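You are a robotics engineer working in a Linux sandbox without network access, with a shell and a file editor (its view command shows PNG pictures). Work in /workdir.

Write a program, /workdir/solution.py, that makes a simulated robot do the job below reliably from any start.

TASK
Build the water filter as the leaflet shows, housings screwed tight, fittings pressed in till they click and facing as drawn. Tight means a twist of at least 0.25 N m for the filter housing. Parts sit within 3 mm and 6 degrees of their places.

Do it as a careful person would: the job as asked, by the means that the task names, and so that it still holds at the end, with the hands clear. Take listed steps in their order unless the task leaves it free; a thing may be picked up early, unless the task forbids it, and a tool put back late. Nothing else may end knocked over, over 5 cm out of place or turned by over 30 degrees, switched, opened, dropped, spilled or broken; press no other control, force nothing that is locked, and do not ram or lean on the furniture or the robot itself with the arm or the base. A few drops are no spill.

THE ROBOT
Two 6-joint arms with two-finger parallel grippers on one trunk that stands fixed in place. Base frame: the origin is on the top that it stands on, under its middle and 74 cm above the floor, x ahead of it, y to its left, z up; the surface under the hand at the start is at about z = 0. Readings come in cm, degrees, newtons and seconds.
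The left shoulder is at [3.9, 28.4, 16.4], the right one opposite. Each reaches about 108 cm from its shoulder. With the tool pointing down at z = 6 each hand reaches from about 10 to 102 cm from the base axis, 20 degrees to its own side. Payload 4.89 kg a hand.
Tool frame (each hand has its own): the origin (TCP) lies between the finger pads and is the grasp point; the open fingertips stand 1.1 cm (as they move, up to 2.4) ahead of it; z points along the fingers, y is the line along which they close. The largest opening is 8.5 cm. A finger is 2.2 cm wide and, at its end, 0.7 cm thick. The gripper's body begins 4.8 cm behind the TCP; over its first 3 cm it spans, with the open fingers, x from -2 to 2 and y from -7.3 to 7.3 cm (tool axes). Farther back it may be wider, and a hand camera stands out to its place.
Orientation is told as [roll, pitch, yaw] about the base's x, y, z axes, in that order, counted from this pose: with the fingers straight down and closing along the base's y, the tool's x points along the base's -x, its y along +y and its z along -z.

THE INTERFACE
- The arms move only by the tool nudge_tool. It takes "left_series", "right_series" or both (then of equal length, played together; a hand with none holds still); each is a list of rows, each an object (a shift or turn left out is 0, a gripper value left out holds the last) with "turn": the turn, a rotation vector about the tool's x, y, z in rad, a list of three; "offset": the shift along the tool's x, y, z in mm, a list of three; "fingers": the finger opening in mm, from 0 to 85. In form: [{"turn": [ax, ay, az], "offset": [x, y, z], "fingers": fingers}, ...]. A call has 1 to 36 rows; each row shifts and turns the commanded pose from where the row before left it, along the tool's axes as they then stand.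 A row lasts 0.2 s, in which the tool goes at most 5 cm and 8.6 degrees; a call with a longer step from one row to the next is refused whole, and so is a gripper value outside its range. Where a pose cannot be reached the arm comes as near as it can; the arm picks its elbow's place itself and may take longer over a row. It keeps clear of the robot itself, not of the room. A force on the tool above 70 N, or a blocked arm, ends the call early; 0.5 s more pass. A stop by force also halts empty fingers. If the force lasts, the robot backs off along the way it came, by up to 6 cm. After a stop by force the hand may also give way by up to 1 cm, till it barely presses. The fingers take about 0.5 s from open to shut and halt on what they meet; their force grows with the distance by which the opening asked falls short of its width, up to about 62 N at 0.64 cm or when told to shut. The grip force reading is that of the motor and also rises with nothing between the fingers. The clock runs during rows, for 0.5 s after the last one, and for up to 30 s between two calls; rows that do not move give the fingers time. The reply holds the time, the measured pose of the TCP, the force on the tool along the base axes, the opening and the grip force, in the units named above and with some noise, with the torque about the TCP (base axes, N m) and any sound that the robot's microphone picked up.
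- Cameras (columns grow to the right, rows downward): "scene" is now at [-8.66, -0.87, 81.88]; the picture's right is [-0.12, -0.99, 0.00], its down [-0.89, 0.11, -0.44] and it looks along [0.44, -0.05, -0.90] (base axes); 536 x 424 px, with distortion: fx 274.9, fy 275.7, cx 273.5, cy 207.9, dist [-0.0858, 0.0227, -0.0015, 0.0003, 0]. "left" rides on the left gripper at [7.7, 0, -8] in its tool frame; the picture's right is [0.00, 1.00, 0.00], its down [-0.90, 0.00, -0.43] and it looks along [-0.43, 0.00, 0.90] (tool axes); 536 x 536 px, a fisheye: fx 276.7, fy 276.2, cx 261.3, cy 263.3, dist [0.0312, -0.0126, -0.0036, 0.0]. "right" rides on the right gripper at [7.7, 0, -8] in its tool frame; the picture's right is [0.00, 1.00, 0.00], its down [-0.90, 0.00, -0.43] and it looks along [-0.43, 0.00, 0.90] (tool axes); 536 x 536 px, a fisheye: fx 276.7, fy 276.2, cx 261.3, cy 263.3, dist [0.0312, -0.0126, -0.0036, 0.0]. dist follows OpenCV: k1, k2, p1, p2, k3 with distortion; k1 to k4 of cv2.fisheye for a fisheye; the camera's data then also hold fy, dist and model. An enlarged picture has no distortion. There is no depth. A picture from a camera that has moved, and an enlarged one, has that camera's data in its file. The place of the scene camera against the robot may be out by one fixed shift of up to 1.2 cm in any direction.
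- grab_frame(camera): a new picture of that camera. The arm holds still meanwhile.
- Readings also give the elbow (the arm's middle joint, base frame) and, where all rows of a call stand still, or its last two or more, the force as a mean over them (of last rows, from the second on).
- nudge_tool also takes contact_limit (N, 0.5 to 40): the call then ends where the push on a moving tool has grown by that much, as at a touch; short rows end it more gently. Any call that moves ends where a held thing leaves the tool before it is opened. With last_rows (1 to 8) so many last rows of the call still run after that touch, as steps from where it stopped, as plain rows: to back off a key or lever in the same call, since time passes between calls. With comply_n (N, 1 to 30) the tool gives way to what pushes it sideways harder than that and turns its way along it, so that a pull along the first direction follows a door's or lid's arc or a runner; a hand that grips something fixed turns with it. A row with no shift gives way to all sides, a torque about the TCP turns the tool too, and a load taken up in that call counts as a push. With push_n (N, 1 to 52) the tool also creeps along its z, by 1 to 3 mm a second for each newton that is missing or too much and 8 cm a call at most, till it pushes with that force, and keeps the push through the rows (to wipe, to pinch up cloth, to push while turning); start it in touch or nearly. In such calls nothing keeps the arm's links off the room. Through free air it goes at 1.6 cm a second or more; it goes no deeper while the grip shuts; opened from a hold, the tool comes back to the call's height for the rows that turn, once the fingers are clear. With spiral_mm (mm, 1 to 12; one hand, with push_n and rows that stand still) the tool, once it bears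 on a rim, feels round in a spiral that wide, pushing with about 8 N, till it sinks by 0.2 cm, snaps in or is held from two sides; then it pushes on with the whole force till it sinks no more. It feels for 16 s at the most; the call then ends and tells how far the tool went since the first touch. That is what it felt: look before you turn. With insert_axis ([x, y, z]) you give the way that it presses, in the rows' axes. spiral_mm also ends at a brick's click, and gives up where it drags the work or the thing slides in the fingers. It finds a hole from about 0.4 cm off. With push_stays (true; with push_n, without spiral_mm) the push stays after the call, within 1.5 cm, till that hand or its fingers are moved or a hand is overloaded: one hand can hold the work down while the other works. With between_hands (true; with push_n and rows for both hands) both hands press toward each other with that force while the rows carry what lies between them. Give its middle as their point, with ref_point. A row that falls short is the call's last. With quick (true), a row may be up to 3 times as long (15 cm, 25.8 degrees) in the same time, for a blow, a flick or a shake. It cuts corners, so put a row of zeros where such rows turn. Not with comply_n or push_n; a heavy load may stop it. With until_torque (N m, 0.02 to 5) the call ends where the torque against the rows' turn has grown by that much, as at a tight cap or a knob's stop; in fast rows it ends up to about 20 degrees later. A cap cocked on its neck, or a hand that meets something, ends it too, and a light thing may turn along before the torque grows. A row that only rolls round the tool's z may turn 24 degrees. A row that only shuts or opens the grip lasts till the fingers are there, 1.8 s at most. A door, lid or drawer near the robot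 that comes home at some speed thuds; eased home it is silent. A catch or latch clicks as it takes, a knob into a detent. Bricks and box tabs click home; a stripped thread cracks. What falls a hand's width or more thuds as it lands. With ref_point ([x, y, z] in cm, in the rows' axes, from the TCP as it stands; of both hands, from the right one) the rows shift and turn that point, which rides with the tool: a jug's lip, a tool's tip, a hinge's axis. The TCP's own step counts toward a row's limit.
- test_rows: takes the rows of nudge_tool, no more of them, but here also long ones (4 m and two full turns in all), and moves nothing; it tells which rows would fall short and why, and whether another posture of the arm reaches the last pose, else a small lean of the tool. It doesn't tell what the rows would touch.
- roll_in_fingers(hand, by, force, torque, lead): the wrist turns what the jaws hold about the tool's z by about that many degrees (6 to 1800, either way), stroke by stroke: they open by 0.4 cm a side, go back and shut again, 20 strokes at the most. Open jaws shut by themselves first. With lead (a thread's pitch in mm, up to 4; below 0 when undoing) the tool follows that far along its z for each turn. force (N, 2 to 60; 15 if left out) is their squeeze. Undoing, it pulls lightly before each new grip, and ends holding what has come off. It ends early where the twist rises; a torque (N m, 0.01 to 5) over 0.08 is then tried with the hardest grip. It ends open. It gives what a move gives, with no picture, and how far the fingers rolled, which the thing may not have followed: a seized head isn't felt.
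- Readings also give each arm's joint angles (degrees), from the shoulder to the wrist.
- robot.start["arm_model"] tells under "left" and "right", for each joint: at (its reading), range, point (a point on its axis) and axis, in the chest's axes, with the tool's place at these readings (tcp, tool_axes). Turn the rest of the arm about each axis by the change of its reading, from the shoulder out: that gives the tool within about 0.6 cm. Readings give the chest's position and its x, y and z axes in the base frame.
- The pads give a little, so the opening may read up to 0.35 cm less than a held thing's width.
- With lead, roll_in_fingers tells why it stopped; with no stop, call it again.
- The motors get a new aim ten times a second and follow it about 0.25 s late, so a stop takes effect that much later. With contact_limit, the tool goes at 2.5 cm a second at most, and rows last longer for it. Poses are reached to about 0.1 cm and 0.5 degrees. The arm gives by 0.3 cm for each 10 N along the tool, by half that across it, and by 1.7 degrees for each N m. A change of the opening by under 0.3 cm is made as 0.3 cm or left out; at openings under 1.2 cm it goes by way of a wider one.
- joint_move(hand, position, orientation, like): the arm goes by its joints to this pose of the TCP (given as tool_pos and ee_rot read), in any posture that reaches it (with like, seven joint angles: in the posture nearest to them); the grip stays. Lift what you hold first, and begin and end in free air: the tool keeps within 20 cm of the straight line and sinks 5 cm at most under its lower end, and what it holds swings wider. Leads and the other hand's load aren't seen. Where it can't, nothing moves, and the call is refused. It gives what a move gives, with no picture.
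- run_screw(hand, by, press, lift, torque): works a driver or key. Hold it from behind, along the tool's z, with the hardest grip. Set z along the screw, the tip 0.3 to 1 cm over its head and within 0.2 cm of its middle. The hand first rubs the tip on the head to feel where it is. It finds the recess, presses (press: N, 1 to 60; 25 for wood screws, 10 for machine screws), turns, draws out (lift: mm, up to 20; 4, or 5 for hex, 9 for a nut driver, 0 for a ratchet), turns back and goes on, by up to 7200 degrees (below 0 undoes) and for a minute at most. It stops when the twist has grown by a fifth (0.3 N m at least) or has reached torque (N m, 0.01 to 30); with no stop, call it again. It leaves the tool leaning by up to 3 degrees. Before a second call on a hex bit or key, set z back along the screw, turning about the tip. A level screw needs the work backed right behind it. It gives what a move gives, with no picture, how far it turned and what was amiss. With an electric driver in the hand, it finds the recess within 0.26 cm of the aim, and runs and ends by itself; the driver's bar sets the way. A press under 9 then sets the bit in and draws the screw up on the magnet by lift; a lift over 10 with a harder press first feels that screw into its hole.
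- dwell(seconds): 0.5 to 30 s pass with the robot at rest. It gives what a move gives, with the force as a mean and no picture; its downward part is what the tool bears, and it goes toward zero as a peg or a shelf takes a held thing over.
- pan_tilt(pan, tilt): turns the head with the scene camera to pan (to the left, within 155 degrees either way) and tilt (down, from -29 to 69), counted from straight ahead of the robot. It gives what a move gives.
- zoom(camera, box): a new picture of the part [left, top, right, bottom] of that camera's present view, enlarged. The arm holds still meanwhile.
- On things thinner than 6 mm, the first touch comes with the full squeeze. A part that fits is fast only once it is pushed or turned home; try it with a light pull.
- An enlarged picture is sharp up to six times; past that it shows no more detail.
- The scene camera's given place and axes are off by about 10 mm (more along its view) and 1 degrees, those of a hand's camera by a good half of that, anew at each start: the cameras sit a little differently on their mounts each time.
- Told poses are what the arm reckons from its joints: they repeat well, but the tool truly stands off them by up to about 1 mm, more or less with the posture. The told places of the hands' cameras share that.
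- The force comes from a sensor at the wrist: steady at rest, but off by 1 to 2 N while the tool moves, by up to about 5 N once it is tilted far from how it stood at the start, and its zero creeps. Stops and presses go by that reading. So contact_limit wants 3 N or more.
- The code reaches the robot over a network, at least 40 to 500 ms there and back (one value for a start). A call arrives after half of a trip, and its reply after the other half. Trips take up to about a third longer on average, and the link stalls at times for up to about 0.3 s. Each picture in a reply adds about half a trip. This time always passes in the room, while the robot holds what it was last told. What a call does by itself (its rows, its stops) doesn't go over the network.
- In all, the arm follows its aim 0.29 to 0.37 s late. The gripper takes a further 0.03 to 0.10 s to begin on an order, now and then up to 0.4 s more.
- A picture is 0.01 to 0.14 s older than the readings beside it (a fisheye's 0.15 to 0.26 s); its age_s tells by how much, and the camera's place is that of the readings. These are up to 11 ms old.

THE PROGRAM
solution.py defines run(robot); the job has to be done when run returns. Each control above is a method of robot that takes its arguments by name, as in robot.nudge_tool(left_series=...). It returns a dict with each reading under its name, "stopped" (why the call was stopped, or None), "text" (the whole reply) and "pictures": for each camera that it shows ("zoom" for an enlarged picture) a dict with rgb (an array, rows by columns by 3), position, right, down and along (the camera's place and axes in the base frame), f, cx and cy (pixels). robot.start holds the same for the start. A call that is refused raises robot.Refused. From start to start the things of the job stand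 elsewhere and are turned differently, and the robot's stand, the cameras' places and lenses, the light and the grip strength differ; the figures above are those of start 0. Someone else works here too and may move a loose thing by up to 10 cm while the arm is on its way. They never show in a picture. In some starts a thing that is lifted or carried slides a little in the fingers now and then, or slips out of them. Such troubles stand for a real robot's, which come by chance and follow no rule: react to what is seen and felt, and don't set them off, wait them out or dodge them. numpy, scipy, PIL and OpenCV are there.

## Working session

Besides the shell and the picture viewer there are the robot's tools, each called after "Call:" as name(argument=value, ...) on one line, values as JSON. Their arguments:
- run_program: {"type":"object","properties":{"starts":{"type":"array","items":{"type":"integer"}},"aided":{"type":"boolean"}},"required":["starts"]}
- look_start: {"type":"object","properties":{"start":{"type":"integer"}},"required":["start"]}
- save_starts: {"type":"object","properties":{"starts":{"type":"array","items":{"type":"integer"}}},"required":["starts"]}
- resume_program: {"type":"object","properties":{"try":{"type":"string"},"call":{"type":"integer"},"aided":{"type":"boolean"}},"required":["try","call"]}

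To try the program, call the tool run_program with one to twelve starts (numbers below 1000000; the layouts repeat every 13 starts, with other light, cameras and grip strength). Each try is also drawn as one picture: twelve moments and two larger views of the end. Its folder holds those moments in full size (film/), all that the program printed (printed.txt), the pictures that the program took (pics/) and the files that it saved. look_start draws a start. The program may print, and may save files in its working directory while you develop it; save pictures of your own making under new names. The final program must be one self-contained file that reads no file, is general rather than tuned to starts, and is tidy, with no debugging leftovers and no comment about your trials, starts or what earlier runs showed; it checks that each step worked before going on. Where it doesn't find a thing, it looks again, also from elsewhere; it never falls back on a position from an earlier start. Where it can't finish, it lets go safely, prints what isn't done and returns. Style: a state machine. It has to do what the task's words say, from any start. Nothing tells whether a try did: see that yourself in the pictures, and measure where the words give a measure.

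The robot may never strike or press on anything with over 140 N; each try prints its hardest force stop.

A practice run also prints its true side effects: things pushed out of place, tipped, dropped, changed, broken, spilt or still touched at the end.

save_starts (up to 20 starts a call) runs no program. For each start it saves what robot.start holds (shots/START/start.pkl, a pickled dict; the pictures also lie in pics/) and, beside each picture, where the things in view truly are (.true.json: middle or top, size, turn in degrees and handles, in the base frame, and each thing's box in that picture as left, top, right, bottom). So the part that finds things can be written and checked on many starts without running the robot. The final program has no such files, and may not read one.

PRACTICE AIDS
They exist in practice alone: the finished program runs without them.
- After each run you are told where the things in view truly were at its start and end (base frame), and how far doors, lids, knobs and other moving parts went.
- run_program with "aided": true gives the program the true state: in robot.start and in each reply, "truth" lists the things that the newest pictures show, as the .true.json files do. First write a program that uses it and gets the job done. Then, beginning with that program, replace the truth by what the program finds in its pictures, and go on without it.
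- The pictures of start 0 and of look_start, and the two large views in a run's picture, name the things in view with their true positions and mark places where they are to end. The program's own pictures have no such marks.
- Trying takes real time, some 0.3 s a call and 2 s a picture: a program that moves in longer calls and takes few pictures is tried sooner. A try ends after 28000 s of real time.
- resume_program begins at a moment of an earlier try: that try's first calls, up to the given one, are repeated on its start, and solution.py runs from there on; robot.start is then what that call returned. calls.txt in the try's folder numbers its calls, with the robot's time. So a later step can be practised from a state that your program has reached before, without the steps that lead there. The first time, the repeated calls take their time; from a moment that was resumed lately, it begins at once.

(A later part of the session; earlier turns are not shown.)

Call:
run_program(starts=[4], aided=true)

```text
start 4: the program ran to its end; ended at 2 s after 8 calls; force stops 0; side effects: none; picture: runs/003_start4/film.png
truly, at the start (base frame, cm): water filter base middle [25.6, -7.5, 2.5], turned -11.0 degrees; red gasket middle [29.2, 36.3, 2.1], turned -90.0 degrees; white filter cartridge middle [47.2, 26.3, 5.3], turned 104.0 degrees; blue cartridge plug middle [36.5, 26.6, 2.2], turned -73.0 degrees; red gasket middle [29.2, 28.5, 2.1], turned -90.0 degrees; black filter cartridge middle [41.7, 46.7, 1.6], turned -90.0 degrees; blue cartridge plug middle [45.1, 20.7, 2.2], turned -7.0 degrees; red gasket middle [29.2, 20.7, 2.1], turned -90.0 degrees; green filter cartridge middle [40.7, 34.0, 5.3], turned -43.0 degrees; blue cartridge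 plug middle [41.5, 28.2, 2.2], turned 1.0 degrees; spout collar middle [29.2, -43.0, 2.3], turned -90.0 degrees; filter housing middle [43.4, -18.9, 2.7], turned 124.0 degrees; filter housing middle [50.1, -35.0, 3.5], turned 0.0 degrees; filter housing middle [48.0, -42.9, 3.7], turned 53.0 degrees; inlet elbow middle [31.1, -26.5, 1.9], turned -143.0 degrees; pressure gauge middle [35.8, -46.7, 1.9], turned -47.0 degrees
truly, at the end (base frame, cm): water filter base middle [25.6, -7.5, 2.5], turned -11.0 degrees; red gasket middle [29.2, 36.3, 2.1], turned -90.0 degrees; white filter cartridge middle [47.2, 26.3, 5.3], turned 104.0 degrees; blue cartridge plug middle [36.5, 26.6, 2.2], turned -73.0 degrees; red gasket middle [29.2, 28.5, 2.1], turned -90.0 degrees; black filter cartridge middle [41.7, 46.7, 1.6], turned -90.0 degrees; blue cartridge plug middle [45.1, 20.7, 2.2], turned -7.0 degrees; red gasket middle [29.2, 20.7, 2.1], turned -90.0 degrees; green filter cartridge middle [40.7, 34.0, 5.3], turned -43.0 degrees; blue cartridge plug middle [41.5, 28.2, 2.2], turned 1.0 degrees; spout collar middle [29.2, -43.0, 2.3], turned -90.0 degrees; filter housing middle [43.4, -18.9, 2.7], turned 124.0 degrees; filter housing middle [50.1, -35.0, 3.5], turned 0.0 degrees; filter housing middle [48.0, -42.9, 3.7], turned 53.0 degrees; inlet elbow middle [31.1, -26.5, 1.9], turned -143.0 degrees; pressure gauge middle [35.8, -46.7, 1.9], turned -47.0 degrees
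], 'yaw': -47.0, 'tilt': 90, 'foot_top_z': [1.0, 2.8]}]
leaf 3.67 times; it has an f, cx and cy of its own {'position': array([-8.72,  0.16, 81.8 ]), 'right': array([ 0.0219, -0.9998,  0.    ]), 'down': array([-0.9031, -0.0197, -0.4289]), 'along': array([ 0.4288,  0.0094, -0.9034]), 'f': 1084.1, 'cx': 300.7, 'cy': 633.8, 'age_s': 0.04, 'rgb': (421, 536, 3)}
leaf1 7.18 times; it has an f, cx and cy of its own {'position': array([-8.72,  0.16, 81.8 ]), 'right': array([ 0.0219, -0.9998,  0.    ]), 'down': array([-0.9031, -0.0198, -0.4289]), 'along': array([ 0.4288,  0.0094, -0.9034]), 'f': 2116.8, 'cx': 589.6, 'cy': 1237.5, 'age_s': 0.031, 'rgb': (421, 536, 3)}
leaf2 7.23 times; it has an f, cx and cy of its own {'position': array([-8.72,  0.16, 81.8 ]), 'right': array([ 0.0219, -0.9998,  0.    ]), 'down': array([-0.9031, -0.0198, -0.4289]), 'along': array([ 0.4288,  0.0094, -0.9034]), 'f': 2133.2, 'cx': 71.0, 'cy': 1243.8, 'age_s': 0.046, 'rgb': (421, 536, 3)}
leaf3 6.82 times; it has an f, cx and cy of its own {'position': array([-8.72,  0.16, 81.8 ]), 'right': array([ 0.0219, -0.9998,  0.    ]), 'down': array([-0.9031, -0.0198, -0.4289]), 'along': array([ 0.4288,  0.0094, -0.9034]), 'f': 2011.8, 'cx': 569.6, 'cy': 815.8, 'age_s': 0.033, 'rgb': (421, 536, 3)}
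leaf4 6.85 times; it has an f, cx and cy of its own {'position': array([-8.72,  0.16, 81.8 ]), 'right': array([ 0.0219, -0.9998,  0.    ]), 'down': array([-0.9031, -0.0198, -0.4289]), 'along': array([ 0.4288,  0.0094, -0.9034]), 'f': 2020.7, 'cx': 83.6, 'cy': 817.5, 'age_s': 0.034, 'rgb': (421, 536, 3)}
left 4.60 times; it has an f, cx and cy of its own {'position': array([-8.72,  0.16, 81.8 ]), 'right': array([ 0.0219, -0.9998,  0.    ]), 'down': array([-0.9031, -0.0198, -0.4289]), 'along': array([ 0.4288,  0.0094, -0.9034]), 'f': 1357.1, 'cx': 681.8, 'cy': 317.5, 'age_s': 0.056, 'rgb': (421, 536, 3)}
right 4.56 times; it has an f, cx and cy of its own {'position': array([-8.72,  0.16, 81.8 ]), 'right': array([ 0.0219, -0.9998,  0.    ]), 'down': array([-0.9031, -0.0198, -0.4289]), 'along': array([ 0.4288,  0.0094, -0.9034]), 'f': 1345.2, 'cx': -286.8, 'cy': 317.2, 'age_s': 0.023, 'rgb': (421, 536, 3)}
base 3.21 times; it has an f, cx and cy of its own {'position': array([-8.72,  0.16, 81.8 ]), 'right': array([ 0.0219, -0.9998,  0.    ]), 'down': array([-0.9031, -0.0198, -0.4289]), 'along': array([ 0.4288,  0.0094, -0.9034]), 'f': 946.0, 'cx': 181.3, 'cy': 154.3, 'age_s': 0.055, 'rgb': (421, 536, 3)}
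```

```bash
cd /workdir; ls -R runs/003_start4; cat runs/003_start4/calls.txt; head -c 3000 runs/003_start4/printed.txt; cd runs/003_start4; python3 -c "
import cv2,numpy as np
r=lambda n:cv2.imread(n+'.png')
cv2.imwrite('/workdir/v/a.png',np.vstack([np.hstack([r('leaf1'),r('leaf2')]),np.hstack([r('leaf3'),r('leaf4')])]))
cv2.imwrite('/workdir/v/b.png',np.vstack([np.hstack([r('left'),r('right')]),np.hstack([r('base'),r('leaf')])]))
"
```

```text
runs/003_start4:
base.png
calls.txt
film
film.png
leaf.png
leaf1.png
leaf2.png
leaf3.png
leaf4.png
left.png
pics
printed.txt
right.png
solution.py

runs/003_start4/film:
00_0s.png
01_0s.png
02_0s.png
03_0s.png
04_0s.png
05_0s.png
06_2s.png
07_2s.png
08_2s.png
09_2s.png
10_2s.png
11_2s.png

runs/003_start4/pics:
000_left.json
000_left.png
000_right.json
000_right.png
000_scene.json
000_scene.png
001_zoom.json
001_zoom.png
002_zoom.json
002_zoom.png
003_zoom.json
003_zoom.png
004_zoom.json
004_zoom.png
005_zoom.json
005_zoom.png
006_zoom.json
006_zoom.png
007_zoom.json
007_zoom.png
008_zoom.json
008_zoom.png
1 0.1 s zoom
2 0.4 s zoom
3 0.7 s zoom
4 1.0 s zoom
5 1.3 s zoom
6 1.6 s zoom
7 1.9 s zoom
8 2.3 s zoom
[{'name': 'water filter base', 'centre': [25.6, -7.5, 2.5], 'size': [34.0, 9.6, 5.0], 'yaw': -11.0, 'tilt': 0, 'foot_top_z': [0.0, 5.0]}, {'name': 'red gasket', 'centre': [29.2, 36.3, 2.1], 'size': [5.3, 5.3, 0.5], 'yaw': -90.0, 'tilt': 0, 'foot_top_z': [1.8, 2.3]}, {'name': 'white filter cartridge', 'centre': [47.2, 26.3, 5.3], 'size': [3.3, 3.3, 8.5], 'yaw': 104.0, 'tilt': 0, 'foot_top_z': [1.0, 9.5]}, {'name': 'blue cartridge plug', 'centre': [36.5, 26.6, 2.2], 'size': [3.0, 2.9, 2.3], 'yaw': -73.0, 'tilt': 9, 'foot_top_z': [0.8, 3.6]}, {'name': 'red gasket', 'centre': [29.2, 28.5, 2.1], 'size': [5.3, 5.3, 0.5], 'yaw': -90.0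, 'tilt': 0, 'foot_top_z': [1.8, 2.3]}, {'name': 'black filter cartridge', 'centre': [41.7, 46.7, 1.6], 'size': [3.3, 3.3, 8.5], 'yaw': -90.0, 'tilt': 90, 'foot_top_z': [0.0, 3.3]}, {'name': 'blue cartridge plug', 'centre': [45.1, 20.7, 2.2], 'size': [3.0, 2.9, 2.3], 'yaw': -7.0, 'tilt': 0, 'foot_top_z': [1.0, 3.3]}, {'name': 'red gasket', 'centre': [29.2, 20.7, 2.1], 'size': [5.3, 5.3, 0.5], 'yaw': -90.0, 'tilt': 0, 'foot_top_z': [1.8, 2.3]}, {'name': 'green filter cartridge', 'centre': [40.7, 34.0, 5.3], 'size': [3.3, 3.3, 8.5], 'yaw': -43.0, 'tilt': 0, 'foot_top_z': [1.0, 9.5]}, {'name': 'blue cartridge plug', 'centre': [41.5, 28.2, 2.2], 'size': [3.0, 2.9, 2.3], 'yaw': 1.0, 'tilt': 0, 'foot_top_z': [1.0, 3.3]}, {'name': 'spout collar', 'centre': [29.2, -43.0, 2.3], 'size': [3.3, 3.3, 0.9], 'yaw': -90.0, 'tilt': 0, 'foot_top_z': [1.8, 2.7]}, {'name': 'filter housing', 'centre': [43.4, -18.9, 2.7], 'size': [5.3, 5.3, 10.0], 'yaw': 124.0, 'tilt': 90, 'foot_top_z': [0.0, 5.3]}, {'name': 'filter housing', 'centre': [50.1, -35.0, 3.5], 'size': [5.3, 5.3, 10.0], 'yaw': 0.0, 'tilt': 80, 'foot_top_z': [0.0, 7.1]}, {'name': 'filter housing', 'centre': [48.0, -42.9, 3.7], 'size': [5.3, 5.3, 10.0], 'yaw': 53.0, 'tilt': 90, 'foot_top_z': [1.0, 6.3]}, {'name': 'inlet elbow', 'centre': [31.1, -26.5, 1.9], 'size': [4.1, 2.0, 4.2], 'yaw': -143.0, 'tilt': 90, 'foot_top_z': [0.8, 3.1]}, {'name': 'pressure gauge', 'centre': [35.8, -46.7, 1.9], 'size': [3.8, 1.8, 6.1], 'yaw': -47.0, 'tilt': 90, 'foot_top_z': [1.0, 2.8]}]
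leaf 3.67 times; it has an f, cx and cy of its own {'position': array([-8.72,  0.16, 81.8 ]), 'right': array([ 0.0219, -0.9998,  0.    ]), 'down': array([-0.9031, -0.0197, -0.4289]), 'along': array([ 0.4288,  0.0094, -0.9034]), 'f': 1084.1, 'cx': 300.7, 'cy': 633.8, 'age_s': 0.04, 'rgb': (421, 536, 3)}
leaf1 7.18 times; it has an f, cx and cy of its own {'position': array([-8.72,  0.16, 81.8 ]), 'right': array([ 0.0219, -0.9998,  0.    ]), 'down': array([-0.9031, -0.0198, -0.4289]), 'along': array([ 0.4288,  0.0094, -0.9034]), 'f': 2116.8, 'cx': 589.6, 'cy': 1237.5, 'age_s': 0.031, 'rgb': (421, 536, 3)}
leaf2 7.23 times; it has an f, cx and cy of its own {'position': array([-8.72,  0.16, 81.8 ]), 'right': array([ 0.0219, -0.9998,  0.    ]), 'down': array([-0.9031, -0.0198, -0.4289]), 'along': array([ 0.4288,  0.0094, -0.903
```

View /workdir/v/a.png

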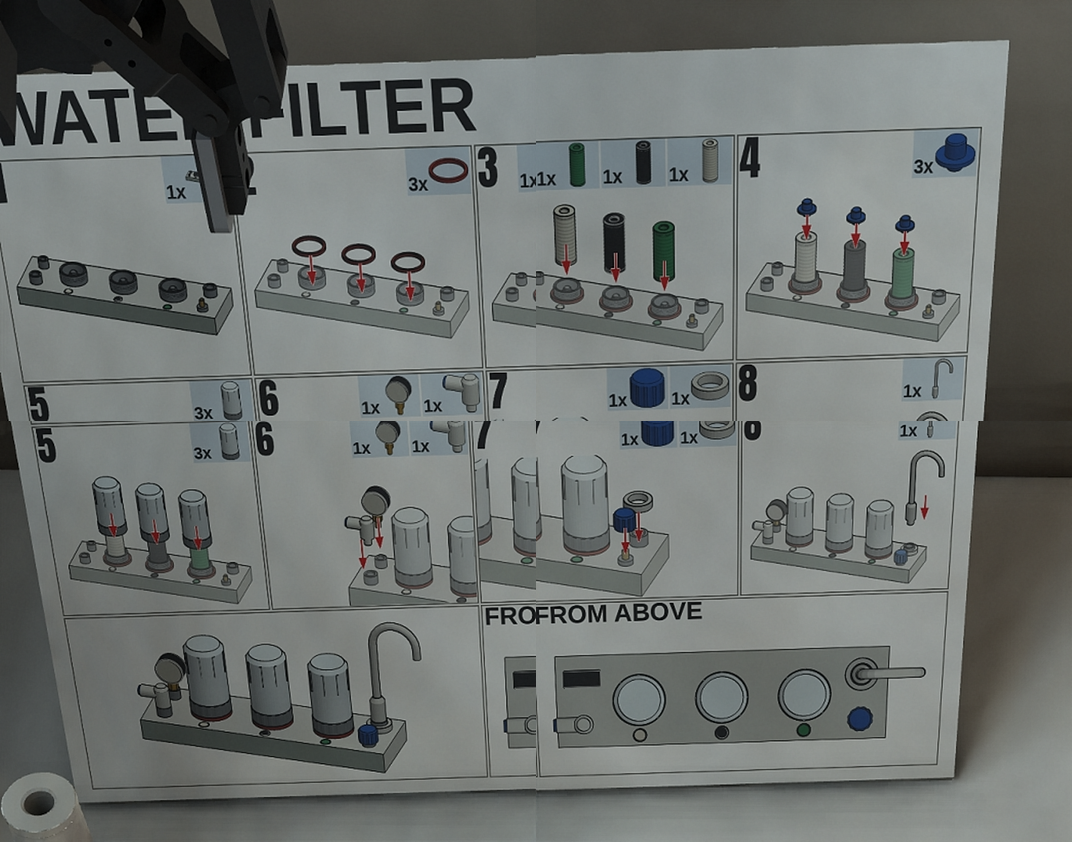

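View /workdir/v/b.png

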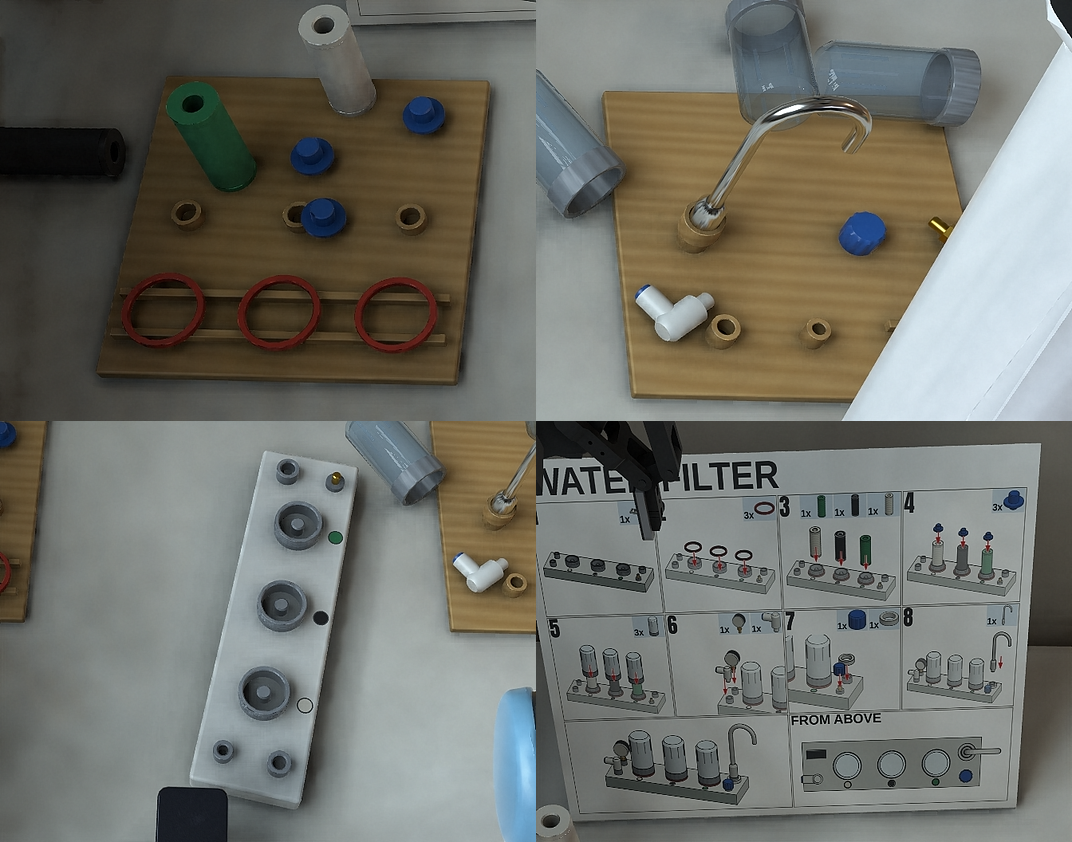

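View /workdir/runs/003_start4/film.png

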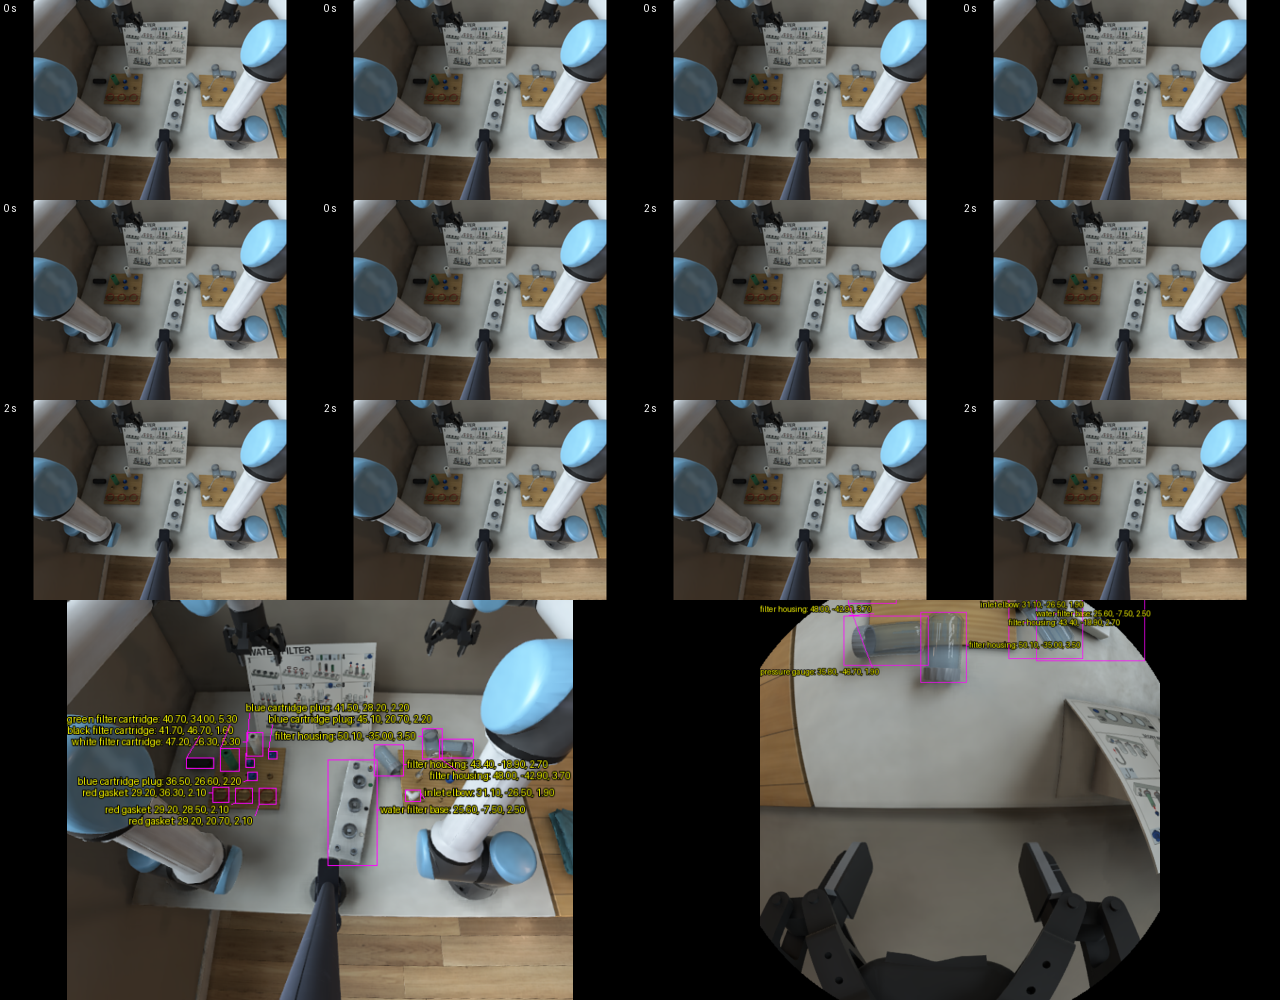

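```bash
cd /workdir; cat > solution.py <<'E'
import numpy as np, cv2, pickle
def run(robot):
    c = robot.start['pictures']['scene']
    def px(p):
        d = np.array(p)-c['position']
        x,y,z = d@c['right'], d@c['down'], d@c['along']
        x/=z;y/=z;r2=x*x+y*y;k=1+c['dist'][0]*r2+c['dist'][1]*r2*r2
        return np.array([c['cx']+c['f']*x*k, c['cy']+c['fy']*y*k])
    def z(name, p, w):
        u=px(p)
        box=[int(u[0]-w/2),int(max(0,u[1]-w*0.4)),int(u[0]+w/2),int(max(0,u[1]-w*0.4)+w*0.8)]
        r = robot.zoom(camera='scene', box=box)
        p = r['pictures']['zoom']
        cv2.imwrite(name+'.png', p['rgb'][...,::-1])
    T=robot.start['truth']
    b=[t for t in T if 'base' in t['name']][0]
    g=[t for t in T if 'gasket' in t['name']][1]
    z('base', b['centre'], 140)
    z('leaf', [62,g['centre'][1]-28.5,10], 150)
    z('left', [39,g['centre'][1],2], 115)
    z('right', [39,g['centre'][1]-62,2], 115)
E
```

```text
(no output)
```

Call:
run_program(starts=[0,1,2,3,5,6,7,8,9,10,11,12], aided=true)

```text
start 0: the program ran to its end; ended at 2 s after 4 calls; force stops 0; side effects: none; picture: runs/004_start0/film.png
truly, at the start (base frame, cm): water filter base middle [28.4, -3.1, 2.5], turned 160.0 degrees; red gasket middle [29.2, 36.3, 2.1], turned -90.0 degrees; white filter cartridge middle [44.5, 31.3, 5.3], turned 170.0 degrees; blue cartridge plug middle [50.1, 38.8, 1.4], turned 22.0 degrees; red gasket middle [29.2, 28.5, 2.1], turned -90.0 degrees; black filter cartridge middle [35.3, 30.7, 5.3], turned -177.0 degrees; blue cartridge plug middle [36.7, 24.6, 2.2], turned -139.0 degrees; red gasket middle [29.2, 20.7, 2.1], turned -90.0 degrees; green filter cartridge middle [39.7, 36.6, 5.3], turned 101.0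 degrees; blue cartridge plug middle [39.3, 18.1, 2.2], turned -30.0 degrees; spout collar middle [29.2, -43.0, 2.3], turned -90.0 degrees; filter housing middle [44.8, -27.1, 6.0], turned -90.0 degrees; filter housing middle [44.8, -35.5, 6.0], turned -90.0 degrees; filter housing middle [46.2, -45.3, 3.7], turned 91.0 degrees; inlet elbow middle [35.5, -22.5, 1.4], turned 94.0 degrees; pressure gauge middle [31.1, -27.9, 1.9], turned 57.0 degrees
truly, at the end (base frame, cm): water filter base middle [28.4, -3.1, 2.5], turned 160.0 degrees; red gasket middle [29.2, 36.3, 2.1], turned -90.0 degrees; white filter cartridge middle [44.5, 31.3, 5.3], turned 170.0 degrees; blue cartridge plug middle [50.1, 38.8, 1.4], turned 22.0 degrees; red gasket middle [29.2, 28.5, 2.1], turned -90.0 degrees; black filter cartridge middle [35.3, 30.7, 5.3], turned -177.0 degrees; blue cartridge plug middle [36.7, 24.6, 2.2], turned -139.0 degrees; red gasket middle [29.2, 20.7, 2.1], turned -90.0 degrees; green filter cartridge middle [39.7, 36.6, 5.3], turned 101.0 degrees; blue cartridge plug middle [39.3, 18.1, 2.2], turned -30.0 degrees; spout collar middle [29.2, -43.0, 2.3], turned -90.0 degrees; filter housing middle [44.8, -27.1, 6.0], turned -90.0 degrees; filter housing middle [44.8, -35.5, 6.0], turned -90.0 degrees; filter housing middle [46.2, -45.3, 3.7], turned 91.0 degrees; inlet elbow middle [35.5, -22.5, 1.4], turned 94.0 degrees; pressure gauge middle [31.1, -27.9, 1.9], turned 57.0 degrees

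start 1: the program ran to its end; ended at 2 s after 4 calls; force stops 0; side effects: none; picture: runs/004_start1/film.png
truly, at the start (base frame, cm): water filter base middle [31.8, -1.1, 2.5], turned -142.0 degrees; red gasket middle [29.2, 36.3, 2.1], turned -90.0 degrees; white filter cartridge middle [44.5, 28.5, 5.3], turned -90.0 degrees; blue cartridge plug middle [36.8, 36.3, 2.4], turned -90.0 degrees; red gasket middle [29.2, 28.5, 2.1], turned -90.0 degrees; black filter cartridge middle [44.8, 23.1, 5.3], turned -48.0 degrees; blue cartridge plug middle [50.9, 32.5, 1.2], turned -146.0 degrees; red gasket middle [29.2, 20.7, 2.1], turned -90.0 degrees; green filter cartridge middle [42.3, 37.7, 5.3], turned 35.0 degrees; blue cartridge plug middle [36.8, 20.7, 2.4], turned -90.0 degrees; spout collar middle [29.0, -42.6, 2.3], turned -83.0 degrees; filter housing middle [43.5, -27.3, 3.7], turned -108.0 degrees; filter housing middle [41.4, -35.7, 3.7], turned -172.0 degrees; filter housing middle [48.6, -45.2, 3.6], turned -83.0 degrees; inlet elbow middle [48.2, -33.9, 1.9], turned 75.0 degrees; pressure gauge middle [31.1, -37.6, 1.9], turned -127.0 degrees
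truly, at the end (base frame, cm): water filter base middle [31.8, -1.1, 2.5], turned -142.0 degrees; red gasket middle [29.2, 36.3, 2.1], turned -90.0 degrees; white filter cartridge middle [44.5, 28.5, 5.3], turned -90.0 degrees; blue cartridge plug middle [36.8, 36.3, 2.4], turned -90.0 degrees; red gasket middle [29.2, 28.5, 2.1], turned -90.0 degrees; black filter cartridge middle [44.8, 23.1, 5.3], turned -48.0 degrees; blue cartridge plug middle [50.9, 32.5, 1.2], turned -146.0 degrees; red gasket middle [29.2, 20.7, 2.1], turned -90.0 degrees; green filter cartridge middle [42.3, 37.7, 5.3], turned 35.0 degrees; blue cartridge plug middle [36.8, 20.7, 2.4], turned -90.0 degrees; spout collar middle [29.0, -42.6, 2.3], turned -83.0 degrees; filter housing middle [43.5, -27.3, 3.7], turned -108.0 degrees; filter housing middle [41.4, -35.7, 3.7], turned -172.0 degrees; filter housing middle [48.6, -45.2, 3.6], turned -83.0 degrees; inlet elbow middle [48.2, -33.9, 1.9], turned 75.0 degrees; pressure gauge middle [31.1, -37.6, 1.9], turned -127.0 degrees

start 2: the program ran to its end; ended at 0 s after 4 calls; force stops 0; side effects: none; picture: runs/004_start2/film.png
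truly, at the start (base frame, cm): water filter base middle [28.1, -1.3, 2.5], turned -36.0 degrees; red gasket middle [30.5, 35.8, 2.1], turned -91.0 degrees; white filter cartridge middle [49.0, 25.1, 5.3], turned -40.0 degrees; blue cartridge plug middle [43.2, 36.5, 2.2], turned -176.0 degrees; red gasket middle [30.4, 28.0, 2.1], turned -91.0 degrees; black filter cartridge middle [41.7, 17.8, 5.3], turned -171.0 degrees; blue cartridge plug middle [42.7, 25.2, 2.2], turned 14.0 degrees; red gasket middle [30.3, 20.2, 2.1], turned -91.0 degrees; green filter cartridge middle [36.7, 45.3, 1.6], turned -3.0 degrees; blue cartridge plug middle [48.5, 36.3, 2.2], turned -61.0 degrees; spout collar middle [29.2, -43.0, 2.3], turned -90.0 degrees; filter housing middle [47.1, -24.6, 3.7], turned -111.0 degrees; filter housing middle [46.7, -36.3, 3.7], turned 126.0 degrees; filter housing middle [49.2, -44.7, 3.7], turned 6.0 degrees; inlet elbow middle [29.2, -28.4, 3.5], turned -90.0 degrees; pressure gauge middle [30.3, -37.1, 1.9], turned 82.0 degrees
truly, at the end (base frame, cm): water filter base middle [28.1, -1.3, 2.5], turned -36.0 degrees; red gasket middle [30.5, 35.8, 2.1], turned -91.0 degrees; white filter cartridge middle [49.0, 25.1, 5.3], turned -40.0 degrees; blue cartridge plug middle [43.2, 36.5, 2.2], turned -176.0 degrees; red gasket middle [30.4, 28.0, 2.1], turned -91.0 degrees; black filter cartridge middle [41.7, 17.8, 5.3], turned -171.0 degrees; blue cartridge plug middle [42.7, 25.2, 2.2], turned 14.0 degrees; red gasket middle [30.3, 20.2, 2.1], turned -91.0 degrees; green filter cartridge middle [36.7, 45.3, 1.6], turned -3.0 degrees; blue cartridge plug middle [48.5, 36.3, 2.2], turned -61.0 degrees; spout collar middle [29.2, -43.0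, 2.3], turned -90.0 degrees; filter housing middle [47.1, -24.6, 3.7], turned -111.0 degrees; filter housing middle [46.7, -36.3, 3.7], turned 126.0 degrees; filter housing middle [49.2, -44.7, 3.7], turned 6.0 degrees; inlet elbow middle [29.2, -28.4, 3.5], turned -90.0 degrees; pressure gauge middle [30.3, -37.1, 1.9], turned 82.0 degrees

start 3: the program ran to its end; ended at 1 s after 4 calls; force stops 0; side effects: none; picture: runs/004_start3/film.png
truly, at the start (base frame, cm): water filter base middle [25.4, -2.2, 2.5], turned -146.0 degrees; red gasket middle [29.1, 34.5, 2.1], turned -88.0 degrees; white filter cartridge middle [47.2, 27.9, 5.3], turned 47.0 degrees; blue cartridge plug middle [40.4, 32.8, 2.2], turned 16.0 degrees; red gasket middle [29.4, 26.7, 2.1], turned -88.0 degrees; black filter cartridge middle [43.9, 21.2, 5.3], turned 6.0 degrees; blue cartridge plug middle [37.0, 27.0, 2.4], turned -88.0 degrees; red gasket middle [29.8, 18.9, 2.1], turned -88.0 degrees; green filter cartridge middle [46.2, 44.9, 1.7], turned 0.0 degrees; blue cartridge plug middle [37.3, 20.9, 2.2], turned 179.0 degrees; spout collar middle [29.5, -40.9, 2.3], turned -93.0 degrees; filter housing middle [45.5, -24.2, 3.7], turned 169.0 degrees; filter housing middle [45.5, -34.4, 6.0], turned -93.0 degrees; filter housing middle [46.6, -46.1, 3.7], turned -71.0 degrees; inlet elbow middle [32.1, -26.6, 1.9], turned 89.0 degrees; pressure gauge middle [29.9, -33.4, 4.4], turned -93.0 degrees
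truly, at the end (base frame, cm): water filter base middle [25.4, -2.2, 2.5], turned -146.0 degrees; red gasket middle [29.1, 34.5, 2.1], turned -88.0 degrees; white filter cartridge middle [47.2, 27.9, 5.3], turned 47.0 degrees; blue cartridge plug middle [40.4, 32.8, 2.2], turned 16.0 degrees; red gasket middle [29.4, 26.7, 2.1], turned -88.0 degrees; black filter cartridge middle [43.9, 21.2, 5.3], turned 6.0 degrees; blue cartridge plug middle [37.0, 27.0, 2.4], turned -88.0 degrees; red gasket middle [29.8, 18.9, 2.1], turned -88.0 degrees; green filter cartridge middle [46.2, 44.9, 1.7], turned 0.0 degrees; blue cartridge plug middle [37.3, 20.9, 2.2], turned 179.0 degrees; spout collar middle [29.5, -40.9, 2.3], turned -93.0 degrees; filter housing middle [45.5, -24.2, 3.7], turned 169.0 degrees; filter housing middle [45.5, -34.4, 6.0], turned -93.0 degrees; filter housing middle [46.6, -46.1, 3.7], turned -71.0 degrees; inlet elbow middle [32.1, -26.6, 1.9], turned 89.0 degrees; pressure gauge middle [29.9, -33.4, 4.4], turned -93.0 degrees

start 5: the program ran to its end; ended at 1 s after 4 calls; force stops 0; side effects: none; picture: runs/004_start5/film.png
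truly, at the start (base frame, cm): water filter base middle [32.2, -5.8, 2.5], turned -160.0 degrees; red gasket middle [29.1, 34.5, 2.1], turned -85.0 degrees; white filter cartridge middle [45.9, 24.8, 5.3], turned -49.0 degrees; blue cartridge plug middle [36.7, 35.1, 2.4], turned -85.0 degrees; red gasket middle [29.7, 26.7, 2.1], turned -85.0 degrees; black filter cartridge middle [45.5, 16.5, 5.3], turned -109.0 degrees; blue cartridge plug middle [43.5, 36.9, 2.2], turned -84.0 degrees; red gasket middle [30.4, 18.9, 2.1], turned -85.0 degrees; green filter cartridge middle [48.6, 36.6, 5.3], turned 84.0 degrees; blue cartridge plug middle [37.9, 19.5, 2.4], turned -85.0 degrees; spout collar middle [29.8, -42.5, 2.3], turned -93.0 degrees; filter housing middle [46.1, -27.3, 6.0], turned -93.0 degrees; filter housing middle [48.4, -35.3, 3.7], turned 42.0 degrees; filter housing middle [44.2, -45.9, 3.7], turned 92.0 degrees; inlet elbow middle [32.2, -27.7, 1.9], turned 96.0 degrees; pressure gauge middle [32.7, -35.4, 1.9], turned -8.0 degrees
truly, at the end (base frame, cm): water filter base middle [32.2, -5.8, 2.5], turned -160.0 degrees; red gasket middle [29.1, 34.5, 2.1], turned -85.0 degrees; white filter cartridge middle [45.9, 24.8, 5.3], turned -49.0 degrees; blue cartridge plug middle [36.7, 35.1, 2.4], turned -85.0 degrees; red gasket middle [29.7, 26.7, 2.1], turned -85.0 degrees; black filter cartridge middle [45.5, 16.5, 5.3], turned -109.0 degrees; blue cartridge plug middle [43.5, 36.9, 2.2], turned -84.0 degrees; red gasket middle [30.4, 18.9, 2.1], turned -85.0 degrees; green filter cartridge middle [48.6, 36.6, 5.3], turned 84.0 degrees; blue cartridge plug middle [37.9, 19.5, 2.4], turned -85.0 degrees; spout collar middle [29.8, -42.5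, 2.3], turned -93.0 degrees; filter housing middle [46.1, -27.3, 6.0], turned -93.0 degrees; filter housing middle [48.4, -35.3, 3.7], turned 42.0 degrees; filter housing middle [44.2, -45.9, 3.7], turned 92.0 degrees; inlet elbow middle [32.2, -27.7, 1.9], turned 96.0 degrees; pressure gauge middle [32.7, -35.4, 1.9], turned -8.0 degrees

start 6: the program ran to its end; ended at 1 s after 4 calls; force stops 0; side effects: none; picture: runs/004_start6/film.png
truly, at the start (base frame, cm): water filter base middle [25.2, -6.2, 2.5], turned 161.0 degrees; red gasket middle [25.2, 36.7, 2.1], turned -89.0 degrees; white filter cartridge middle [39.3, 28.0, 5.3], turned 20.0 degrees; blue cartridge plug middle [34.4, 40.5, 2.2], turned 94.0 degrees; red gasket middle [25.4, 28.9, 2.1], turned -89.0 degrees; black filter cartridge middle [38.3, 21.4, 5.3], turned -119.0 degrees; blue cartridge plug middle [33.0, 29.1, 2.4], turned -89.0 degrees; red gasket middle [25.5, 21.1, 2.1], turned -89.0 degrees; green filter cartridge middle [33.7, 34.3, 5.3], turned 78.0 degrees; blue cartridge plug middle [32.1, 24.2, 2.2], turned -77.0 degrees; spout collar middle [24.2, -43.0, 2.3], turned -90.0 degrees; filter housing middle [32.7, -45.4, 3.7], turned -32.0 degrees; filter housing middle [38.0, -26.9, 3.7], turned 129.0 degrees; filter housing middle [43.2, -43.3, 3.7], turned 173.0 degrees; inlet elbow middle [39.5, -34.3, 1.9], turned -47.0 degrees; pressure gauge middle [27.0, -26.9, 1.9], turned 174.0 degrees
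truly, at the end (base frame, cm): water filter base middle [25.2, -6.2, 2.5], turned 161.0 degrees; red gasket middle [25.2, 36.7, 2.1], turned -89.0 degrees; white filter cartridge middle [39.3, 28.0, 5.3], turned 20.0 degrees; blue cartridge plug middle [34.4, 40.5, 2.2], turned 94.0 degrees; red gasket middle [25.4, 28.9, 2.1], turned -89.0 degrees; black filter cartridge middle [38.3, 21.4, 5.3], turned -119.0 degrees; blue cartridge plug middle [33.0, 29.1, 2.4], turned -89.0 degrees; red gasket middle [25.5, 21.1, 2.1], turned -89.0 degrees; green filter cartridge middle [33.7, 34.3, 5.3], turned 78.0 degrees; blue cartridge plug middle [32.1, 24.2, 2.2], turned -77.0 degrees; spout collar middle [24.2, -43.0, 2.3], turned -90.0 degrees; filter housing middle [32.7, -45.4, 3.7], turned -32.0 degrees; filter housing middle [38.0, -26.9, 3.7], turned 129.0 degrees; filter housing middle [43.2, -43.3, 3.7], turned 173.0 degrees; inlet elbow middle [39.5, -34.3, 1.9], turned -47.0 degrees; pressure gauge middle [27.0, -26.9, 1.9], turned 174.0 degrees

start 7: the program ran to its end; ended at 0 s after 4 calls; force stops 0; side effects: none; picture: runs/004_start7/film.png
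truly, at the start (base frame, cm): water filter base middle [25.7, -0.1, 2.5], turned -179.0 degrees; red gasket middle [29.2, 36.3, 2.1], turned -90.0 degrees; white filter cartridge middle [43.9, 16.6, 5.3], turned -32.0 degrees; blue cartridge plug middle [38.7, 30.3, 2.2], turned -80.0 degrees; red gasket middle [29.2, 28.5, 2.1], turned -90.0 degrees; black filter cartridge middle [45.5, 23.0, 5.3], turned 46.0 degrees; blue cartridge plug middle [50.2, 39.9, 1.2], turned -160.0 degrees; red gasket middle [29.2, 20.7, 2.1], turned -90.0 degrees; green filter cartridge middle [46.9, 29.5, 5.3], turned -104.0 degrees; blue cartridge plug middle [35.6, 14.1, 1.2], turned 159.0 degrees; filter housing middle [46.4, -25.8, 3.7], turned -82.0 degrees; filter housing middle [45.0, -35.5, 6.0], turned -89.0 degrees; filter housing middle [48.4, -43.6, 3.7], turned 59.0 degrees; inlet elbow middle [29.4, -27.5, 1.9], turned 110.0 degrees; pressure gauge middle [40.0, -37.9, 1.9], turned -88.0 degrees; filter spout middle [36.6, -31.6, 9.6], turned -89.0 degrees
truly, at the end (base frame, cm): water filter base middle [25.7, -0.1, 2.5], turned -179.0 degrees; red gasket middle [29.2, 36.3, 2.1], turned -90.0 degrees; white filter cartridge middle [43.9, 16.6, 5.3], turned -32.0 degrees; blue cartridge plug middle [38.7, 30.3, 2.2], turned -80.0 degrees; red gasket middle [29.2, 28.5, 2.1], turned -90.0 degrees; black filter cartridge middle [45.5, 23.0, 5.3], turned 46.0 degrees; blue cartridge plug middle [50.2, 39.9, 1.2], turned -160.0 degrees; red gasket middle [29.2, 20.7, 2.1], turned -90.0 degrees; green filter cartridge middle [46.9, 29.5, 5.3], turned -104.0 degrees; blue cartridge plug middle [35.6, 14.1, 1.2], turned 159.0 degrees; filter housing middle [46.4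, -25.8, 3.7], turned -82.0 degrees; filter housing middle [45.0, -35.5, 6.0], turned -89.0 degrees; filter housing middle [48.4, -43.6, 3.7], turned 59.0 degrees; inlet elbow middle [29.4, -27.5, 1.9], turned 110.0 degrees; pressure gauge middle [40.0, -37.9, 1.9], turned -88.0 degrees; filter spout middle [36.6, -31.6, 9.6], turned -89.0 degrees

start 8: the program ran to its end; ended at 1 s after 4 calls; force stops 0; side effects: none; picture: runs/004_start8/film.png
truly, at the start (base frame, cm): water filter base middle [31.3, 5.3, 2.5], turned 19.0 degrees; red gasket middle [29.9, 45.6, 2.1], turned -88.0 degrees; white filter cartridge middle [49.2, 48.5, 5.3], turned 2.0 degrees; blue cartridge plug middle [37.2, 47.7, 2.2], turned -133.0 degrees; red gasket middle [30.2, 37.9, 2.1], turned -88.0 degrees; black filter cartridge middle [47.4, 20.8, 1.7], turned 3.0 degrees; blue cartridge plug middle [36.9, 36.6, 2.2], turned -34.0 degrees; red gasket middle [30.6, 30.1, 2.1], turned -88.0 degrees; green filter cartridge middle [42.7, 43.2, 5.3], turned -169.0 degrees; blue cartridge plug middle [42.6, 35.2, 2.2], turned -84.0 degrees; spout collar middle [29.1, -33.0, 2.3], turned -87.0 degrees; filter housing middle [47.7, -2.7, 2.7], turned -132.0 degrees; filter housing middle [44.3, -24.6, 6.0], turned -87.0 degrees; filter housing middle [46.7, -36.2, 3.7], turned -96.0 degrees; inlet elbow middle [31.0, -17.3, 1.9], turned -64.0 degrees; pressure gauge middle [29.0, -22.8, 1.9], turned 68.0 degrees
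truly, at the end (base frame, cm): water filter base middle [31.3, 5.3, 2.5], turned 19.0 degrees; red gasket middle [29.9, 45.6, 2.1], turned -88.0 degrees; white filter cartridge middle [49.2, 48.5, 5.3], turned 2.0 degrees; blue cartridge plug middle [37.2, 47.7, 2.2], turned -133.0 degrees; red gasket middle [30.2, 37.9, 2.1], turned -88.0 degrees; black filter cartridge middle [47.4, 20.8, 1.7], turned 3.0 degrees; blue cartridge plug middle [36.9, 36.6, 2.2], turned -34.0 degrees; red gasket middle [30.6, 30.1, 2.1], turned -88.0 degrees; green filter cartridge middle [42.7, 43.2, 5.3], turned -169.0 degrees; blue cartridge plug middle [42.6, 35.2, 2.2], turned -84.0 degrees; spout collar middle [29.1, -33.0, 2.3], turned -87.0 degrees; filter housing middle [47.7, -2.7, 2.7], turned -132.0 degrees; filter housing middle [44.3, -24.6, 6.0], turned -87.0 degrees; filter housing middle [46.7, -36.2, 3.7], turned -96.0 degrees; inlet elbow middle [31.0, -17.3, 1.9], turned -64.0 degrees; pressure gauge middle [29.0, -22.8, 1.9], turned 68.0 degrees

start 9: the program ran to its end; ended at 2 s after 4 calls; force stops 0; side effects: none; picture: runs/004_start9/film.png
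truly, at the start (base frame, cm): water filter base middle [26.2, -2.7, 2.5], turned -39.0 degrees; red gasket middle [29.2, 36.3, 2.1], turned -90.0 degrees; white filter cartridge middle [47.8, 27.6, 5.3], turned -91.0 degrees; blue cartridge plug middle [39.3, 30.7, 2.2], turned 174.0 degrees; red gasket middle [29.2, 28.5, 2.1], turned -90.0 degrees; black filter cartridge middle [43.1, 19.5, 5.3], turned -101.0 degrees; blue cartridge plug middle [36.8, 25.7, 2.2], turned -21.0 degrees; red gasket middle [29.2, 20.7, 2.1], turned -90.0 degrees; green filter cartridge middle [44.0, 40.2, 5.3], turned -168.0 degrees; blue cartridge plug middle [50.2, 34.5, 1.2], turned -28.0 degrees; spout collar middle [29.2, -43.0, 2.3], turned -90.0 degrees; filter housing middle [43.7, -25.1, 3.7], turned -14.0 degrees; filter housing middle [47.8, -33.4, 3.7], turned -173.0 degrees; filter housing middle [47.5, -44.2, 3.7], turned 29.0 degrees; inlet elbow middle [33.8, -23.0, 1.4], turned 111.0 degrees; pressure gauge middle [40.9, -44.5, 1.9], turned 8.0 degrees
truly, at the end (base frame, cm): water filter base middle [26.2, -2.7, 2.5], turned -39.0 degrees; red gasket middle [29.2, 36.3, 2.1], turned -90.0 degrees; white filter cartridge middle [47.8, 27.6, 5.3], turned -91.0 degrees; blue cartridge plug middle [39.3, 30.7, 2.2], turned 174.0 degrees; red gasket middle [29.2, 28.5, 2.1], turned -90.0 degrees; black filter cartridge middle [43.1, 19.5, 5.3], turned -101.0 degrees; blue cartridge plug middle [36.8, 25.7, 2.2], turned -21.0 degrees; red gasket middle [29.2, 20.7, 2.1], turned -90.0 degrees; green filter cartridge middle [44.0, 40.2, 5.3], turned -168.0 degrees; blue cartridge plug middle [50.2, 34.5, 1.2], turned -28.0 degrees; spout collar middle [29.2,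 -43.0, 2.3], turned -90.0 degrees; filter housing middle [43.7, -25.1, 3.7], turned -14.0 degrees; filter housing middle [47.8, -33.4, 3.7], turned -173.0 degrees; filter housing middle [47.5, -44.2, 3.7], turned 29.0 degrees; inlet elbow middle [33.8, -23.0, 1.4], turned 111.0 degrees; pressure gauge middle [40.9, -44.5, 1.9], turned 8.0 degrees

start 10: the program ran to its end; ended at 2 s after 4 calls; force stops 0; side effects: none; picture: runs/004_start10/film.png
truly, at the start (base frame, cm): water filter base middle [32.0, -1.6, 2.5], turned -20.0 degrees; red gasket middle [29.4, 33.2, 2.1], turned -90.0 degrees; white filter cartridge middle [44.7, 25.3, 5.3], turned -90.0 degrees; blue cartridge plug middle [39.7, 37.1, 2.2], turned -42.0 degrees; red gasket middle [29.4, 25.4, 2.1], turned -90.0 degrees; black filter cartridge middle [41.7, 7.0, 1.7], turned -177.0 degrees; blue cartridge plug middle [50.3, 28.2, 1.2], turned 92.0 degrees; red gasket middle [29.3, 17.6, 2.1], turned -90.0 degrees; green filter cartridge middle [38.4, 19.8, 5.3], turned -102.0 degrees; blue cartridge plug middle [50.4, 36.4, 1.2], turned -168.0 degrees; spout collar middle [32.4, -46.7, 2.3], turned -89.0 degrees; filter housing middle [44.3, -29.4, 3.7], turned -88.0 degrees; filter housing middle [47.8, -38.9, 6.0], turned -89.0 degrees; filter housing middle [53.9, -49.4, 3.4], turned 1.0 degrees; inlet elbow middle [35.4, -32.9, 1.9], turned -159.0 degrees; pressure gauge middle [33.0, -27.9, 1.9], turned 90.0 degrees
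truly, at the end (base frame, cm): water filter base middle [32.0, -1.6, 2.5], turned -20.0 degrees; red gasket middle [29.4, 33.2, 2.1], turned -90.0 degrees; white filter cartridge middle [44.7, 25.3, 5.3], turned -90.0 degrees; blue cartridge plug middle [39.7, 37.1, 2.2], turned -42.0 degrees; red gasket middle [29.4, 25.4, 2.1], turned -90.0 degrees; black filter cartridge middle [41.7, 7.0, 1.7], turned -177.0 degrees; blue cartridge plug middle [50.3, 28.2, 1.2], turned 92.0 degrees; red gasket middle [29.3, 17.6, 2.1], turned -90.0 degrees; green filter cartridge middle [38.4, 19.8, 5.3], turned -102.0 degrees; blue cartridge plug middle [50.4, 36.4, 1.2], turned -168.0 degrees; spout collar middle [32.4, -46.7, 2.3], turned -89.0 degrees; filter housing middle [44.3, -29.4, 3.7], turned -88.0 degrees; filter housing middle [47.8, -38.9, 6.0], turned -89.0 degrees; filter housing middle [53.9, -49.4, 3.4], turned 1.0 degrees; inlet elbow middle [35.4, -32.9, 1.9], turned -159.0 degrees; pressure gauge middle [33.0, -27.9, 1.9], turned 90.0 degrees

start 11: the program ran to its end; ended at 1 s after 4 calls; force stops 0; side effects: none; picture: runs/004_start11/film.png
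truly, at the start (base frame, cm): water filter base middle [23.9, -3.1, 2.5], turned 22.0 degrees; red gasket middle [24.2, 41.3, 2.1], turned -90.0 degrees; white filter cartridge middle [41.0, 35.8, 5.3], turned -121.0 degrees; blue cartridge plug middle [35.8, 37.2, 2.2], turned 176.0 degrees; red gasket middle [24.2, 33.5, 2.1], turned -90.0 degrees; black filter cartridge middle [40.8, 26.8, 5.3], turned 1.0 degrees; blue cartridge plug middle [40.3, 19.8, 1.2], turned 43.0 degrees; red gasket middle [24.2, 25.7, 2.1], turned -90.0 degrees; green filter cartridge middle [34.1, 24.2, 5.3], turned -97.0 degrees; blue cartridge plug middle [38.3, 46.5, 1.2], turned -67.0 degrees; spout collar middle [24.2, -38.0, 2.3], turned -90.0 degrees; filter housing middle [39.8, -22.1, 6.0], turned -90.0 degrees; filter housing middle [39.8, -30.5, 6.0], turned -90.0 degrees; filter housing middle [36.1, -39.8, 3.7], turned 91.0 degrees; inlet elbow middle [24.2, -23.4, 3.5], turned -90.0 degrees; pressure gauge middle [24.2, -30.5, 4.4], turned -90.0 degrees
truly, at the end (base frame, cm): water filter base middle [23.9, -3.1, 2.5], turned 22.0 degrees; red gasket middle [24.2, 41.3, 2.1], turned -90.0 degrees; white filter cartridge middle [41.0, 35.8, 5.3], turned -121.0 degrees; blue cartridge plug middle [35.8, 37.2, 2.2], turned 176.0 degrees; red gasket middle [24.2, 33.5, 2.1], turned -90.0 degrees; black filter cartridge middle [40.8, 26.8, 5.3], turned 1.0 degrees; blue cartridge plug middle [40.3, 19.8, 1.2], turned 43.0 degrees; red gasket middle [24.2, 25.7, 2.1], turned -90.0 degrees; green filter cartridge middle [34.1, 24.2, 5.3], turned -97.0 degrees; blue cartridge plug middle [38.3, 46.5, 1.2], turned -67.0 degrees; spout collar middle [24.2, -38.0, 2.3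], turned -90.0 degrees; filter housing middle [39.8, -22.1, 6.0], turned -90.0 degrees; filter housing middle [39.8, -30.5, 6.0], turned -90.0 degrees; filter housing middle [36.1, -39.8, 3.7], turned 91.0 degrees; inlet elbow middle [24.2, -23.4, 3.5], turned -90.0 degrees; pressure gauge middle [24.2, -30.5, 4.4], turned -90.0 degrees

start 12: the program ran to its end; ended at 1 s after 4 calls; force stops 0; side effects: none; picture: runs/004_start12/film.png
truly, at the start (base frame, cm): water filter base middle [29.3, 5.9, 2.5], turned -32.0 degrees; red gasket middle [29.2, 46.3, 2.1], turned -90.0 degrees; white filter cartridge middle [47.4, 40.9, 5.3], turned -21.0 degrees; blue cartridge plug middle [35.5, 40.7, 2.2], turned -157.0 degrees; red gasket middle [29.2, 38.5, 2.1], turned -90.0 degrees; black filter cartridge middle [39.6, 26.9, 5.3], turned -133.0 degrees; blue cartridge plug middle [41.7, 47.7, 2.2], turned 43.0 degrees; red gasket middle [29.2, 30.7, 2.1], turned -90.0 degrees; green filter cartridge middle [46.6, 27.5, 5.3], turned 12.0 degrees; blue cartridge plug middle [42.3, 41.8, 2.2], turned -92.0 degrees; spout collar middle [29.5, -34.7, 2.3], turned -90.0 degrees; filter housing middle [45.2, -18.9, 6.0], turned -90.0 degrees; filter housing middle [49.3, -28.7, 3.7], turned 10.0 degrees; filter housing middle [41.9, -37.1, 3.7], turned -114.0 degrees; inlet elbow middle [33.9, -12.4, 0.9], turned -58.0 degrees; pressure gauge middle [32.9, -20.0, 1.9], turned -20.0 degrees
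truly, at the end (base frame, cm): water filter base middle [29.3, 5.9, 2.5], turned -32.0 degrees; red gasket middle [29.2, 46.3, 2.1], turned -90.0 degrees; white filter cartridge middle [47.4, 40.9, 5.3], turned -21.0 degrees; blue cartridge plug middle [35.5, 40.7, 2.2], turned -157.0 degrees; red gasket middle [29.2, 38.5, 2.1], turned -90.0 degrees; black filter cartridge middle [39.6, 26.9, 5.3], turned -133.0 degrees; blue cartridge plug middle [41.7, 47.7, 2.2], turned 43.0 degrees; red gasket middle [29.2, 30.7, 2.1], turned -90.0 degrees; green filter cartridge middle [46.6, 27.5, 5.3], turned 12.0 degrees; blue cartridge plug middle [42.3, 41.8, 2.2], turned -92.0 degrees; spout collar middle [29.5, -34.7, 2.3], turned -90.0 degrees; filter housing middle [45.2, -18.9, 6.0], turned -90.0 degrees; filter housing middle [49.3, -28.7, 3.7], turned 10.0 degrees; filter housing middle [41.9, -37.1, 3.7], turned -114.0 degrees; inlet elbow middle [33.9, -12.4, 0.9], turned -58.0 degrees; pressure gauge middle [32.9, -20.0, 1.9], turned -20.0 degrees
```

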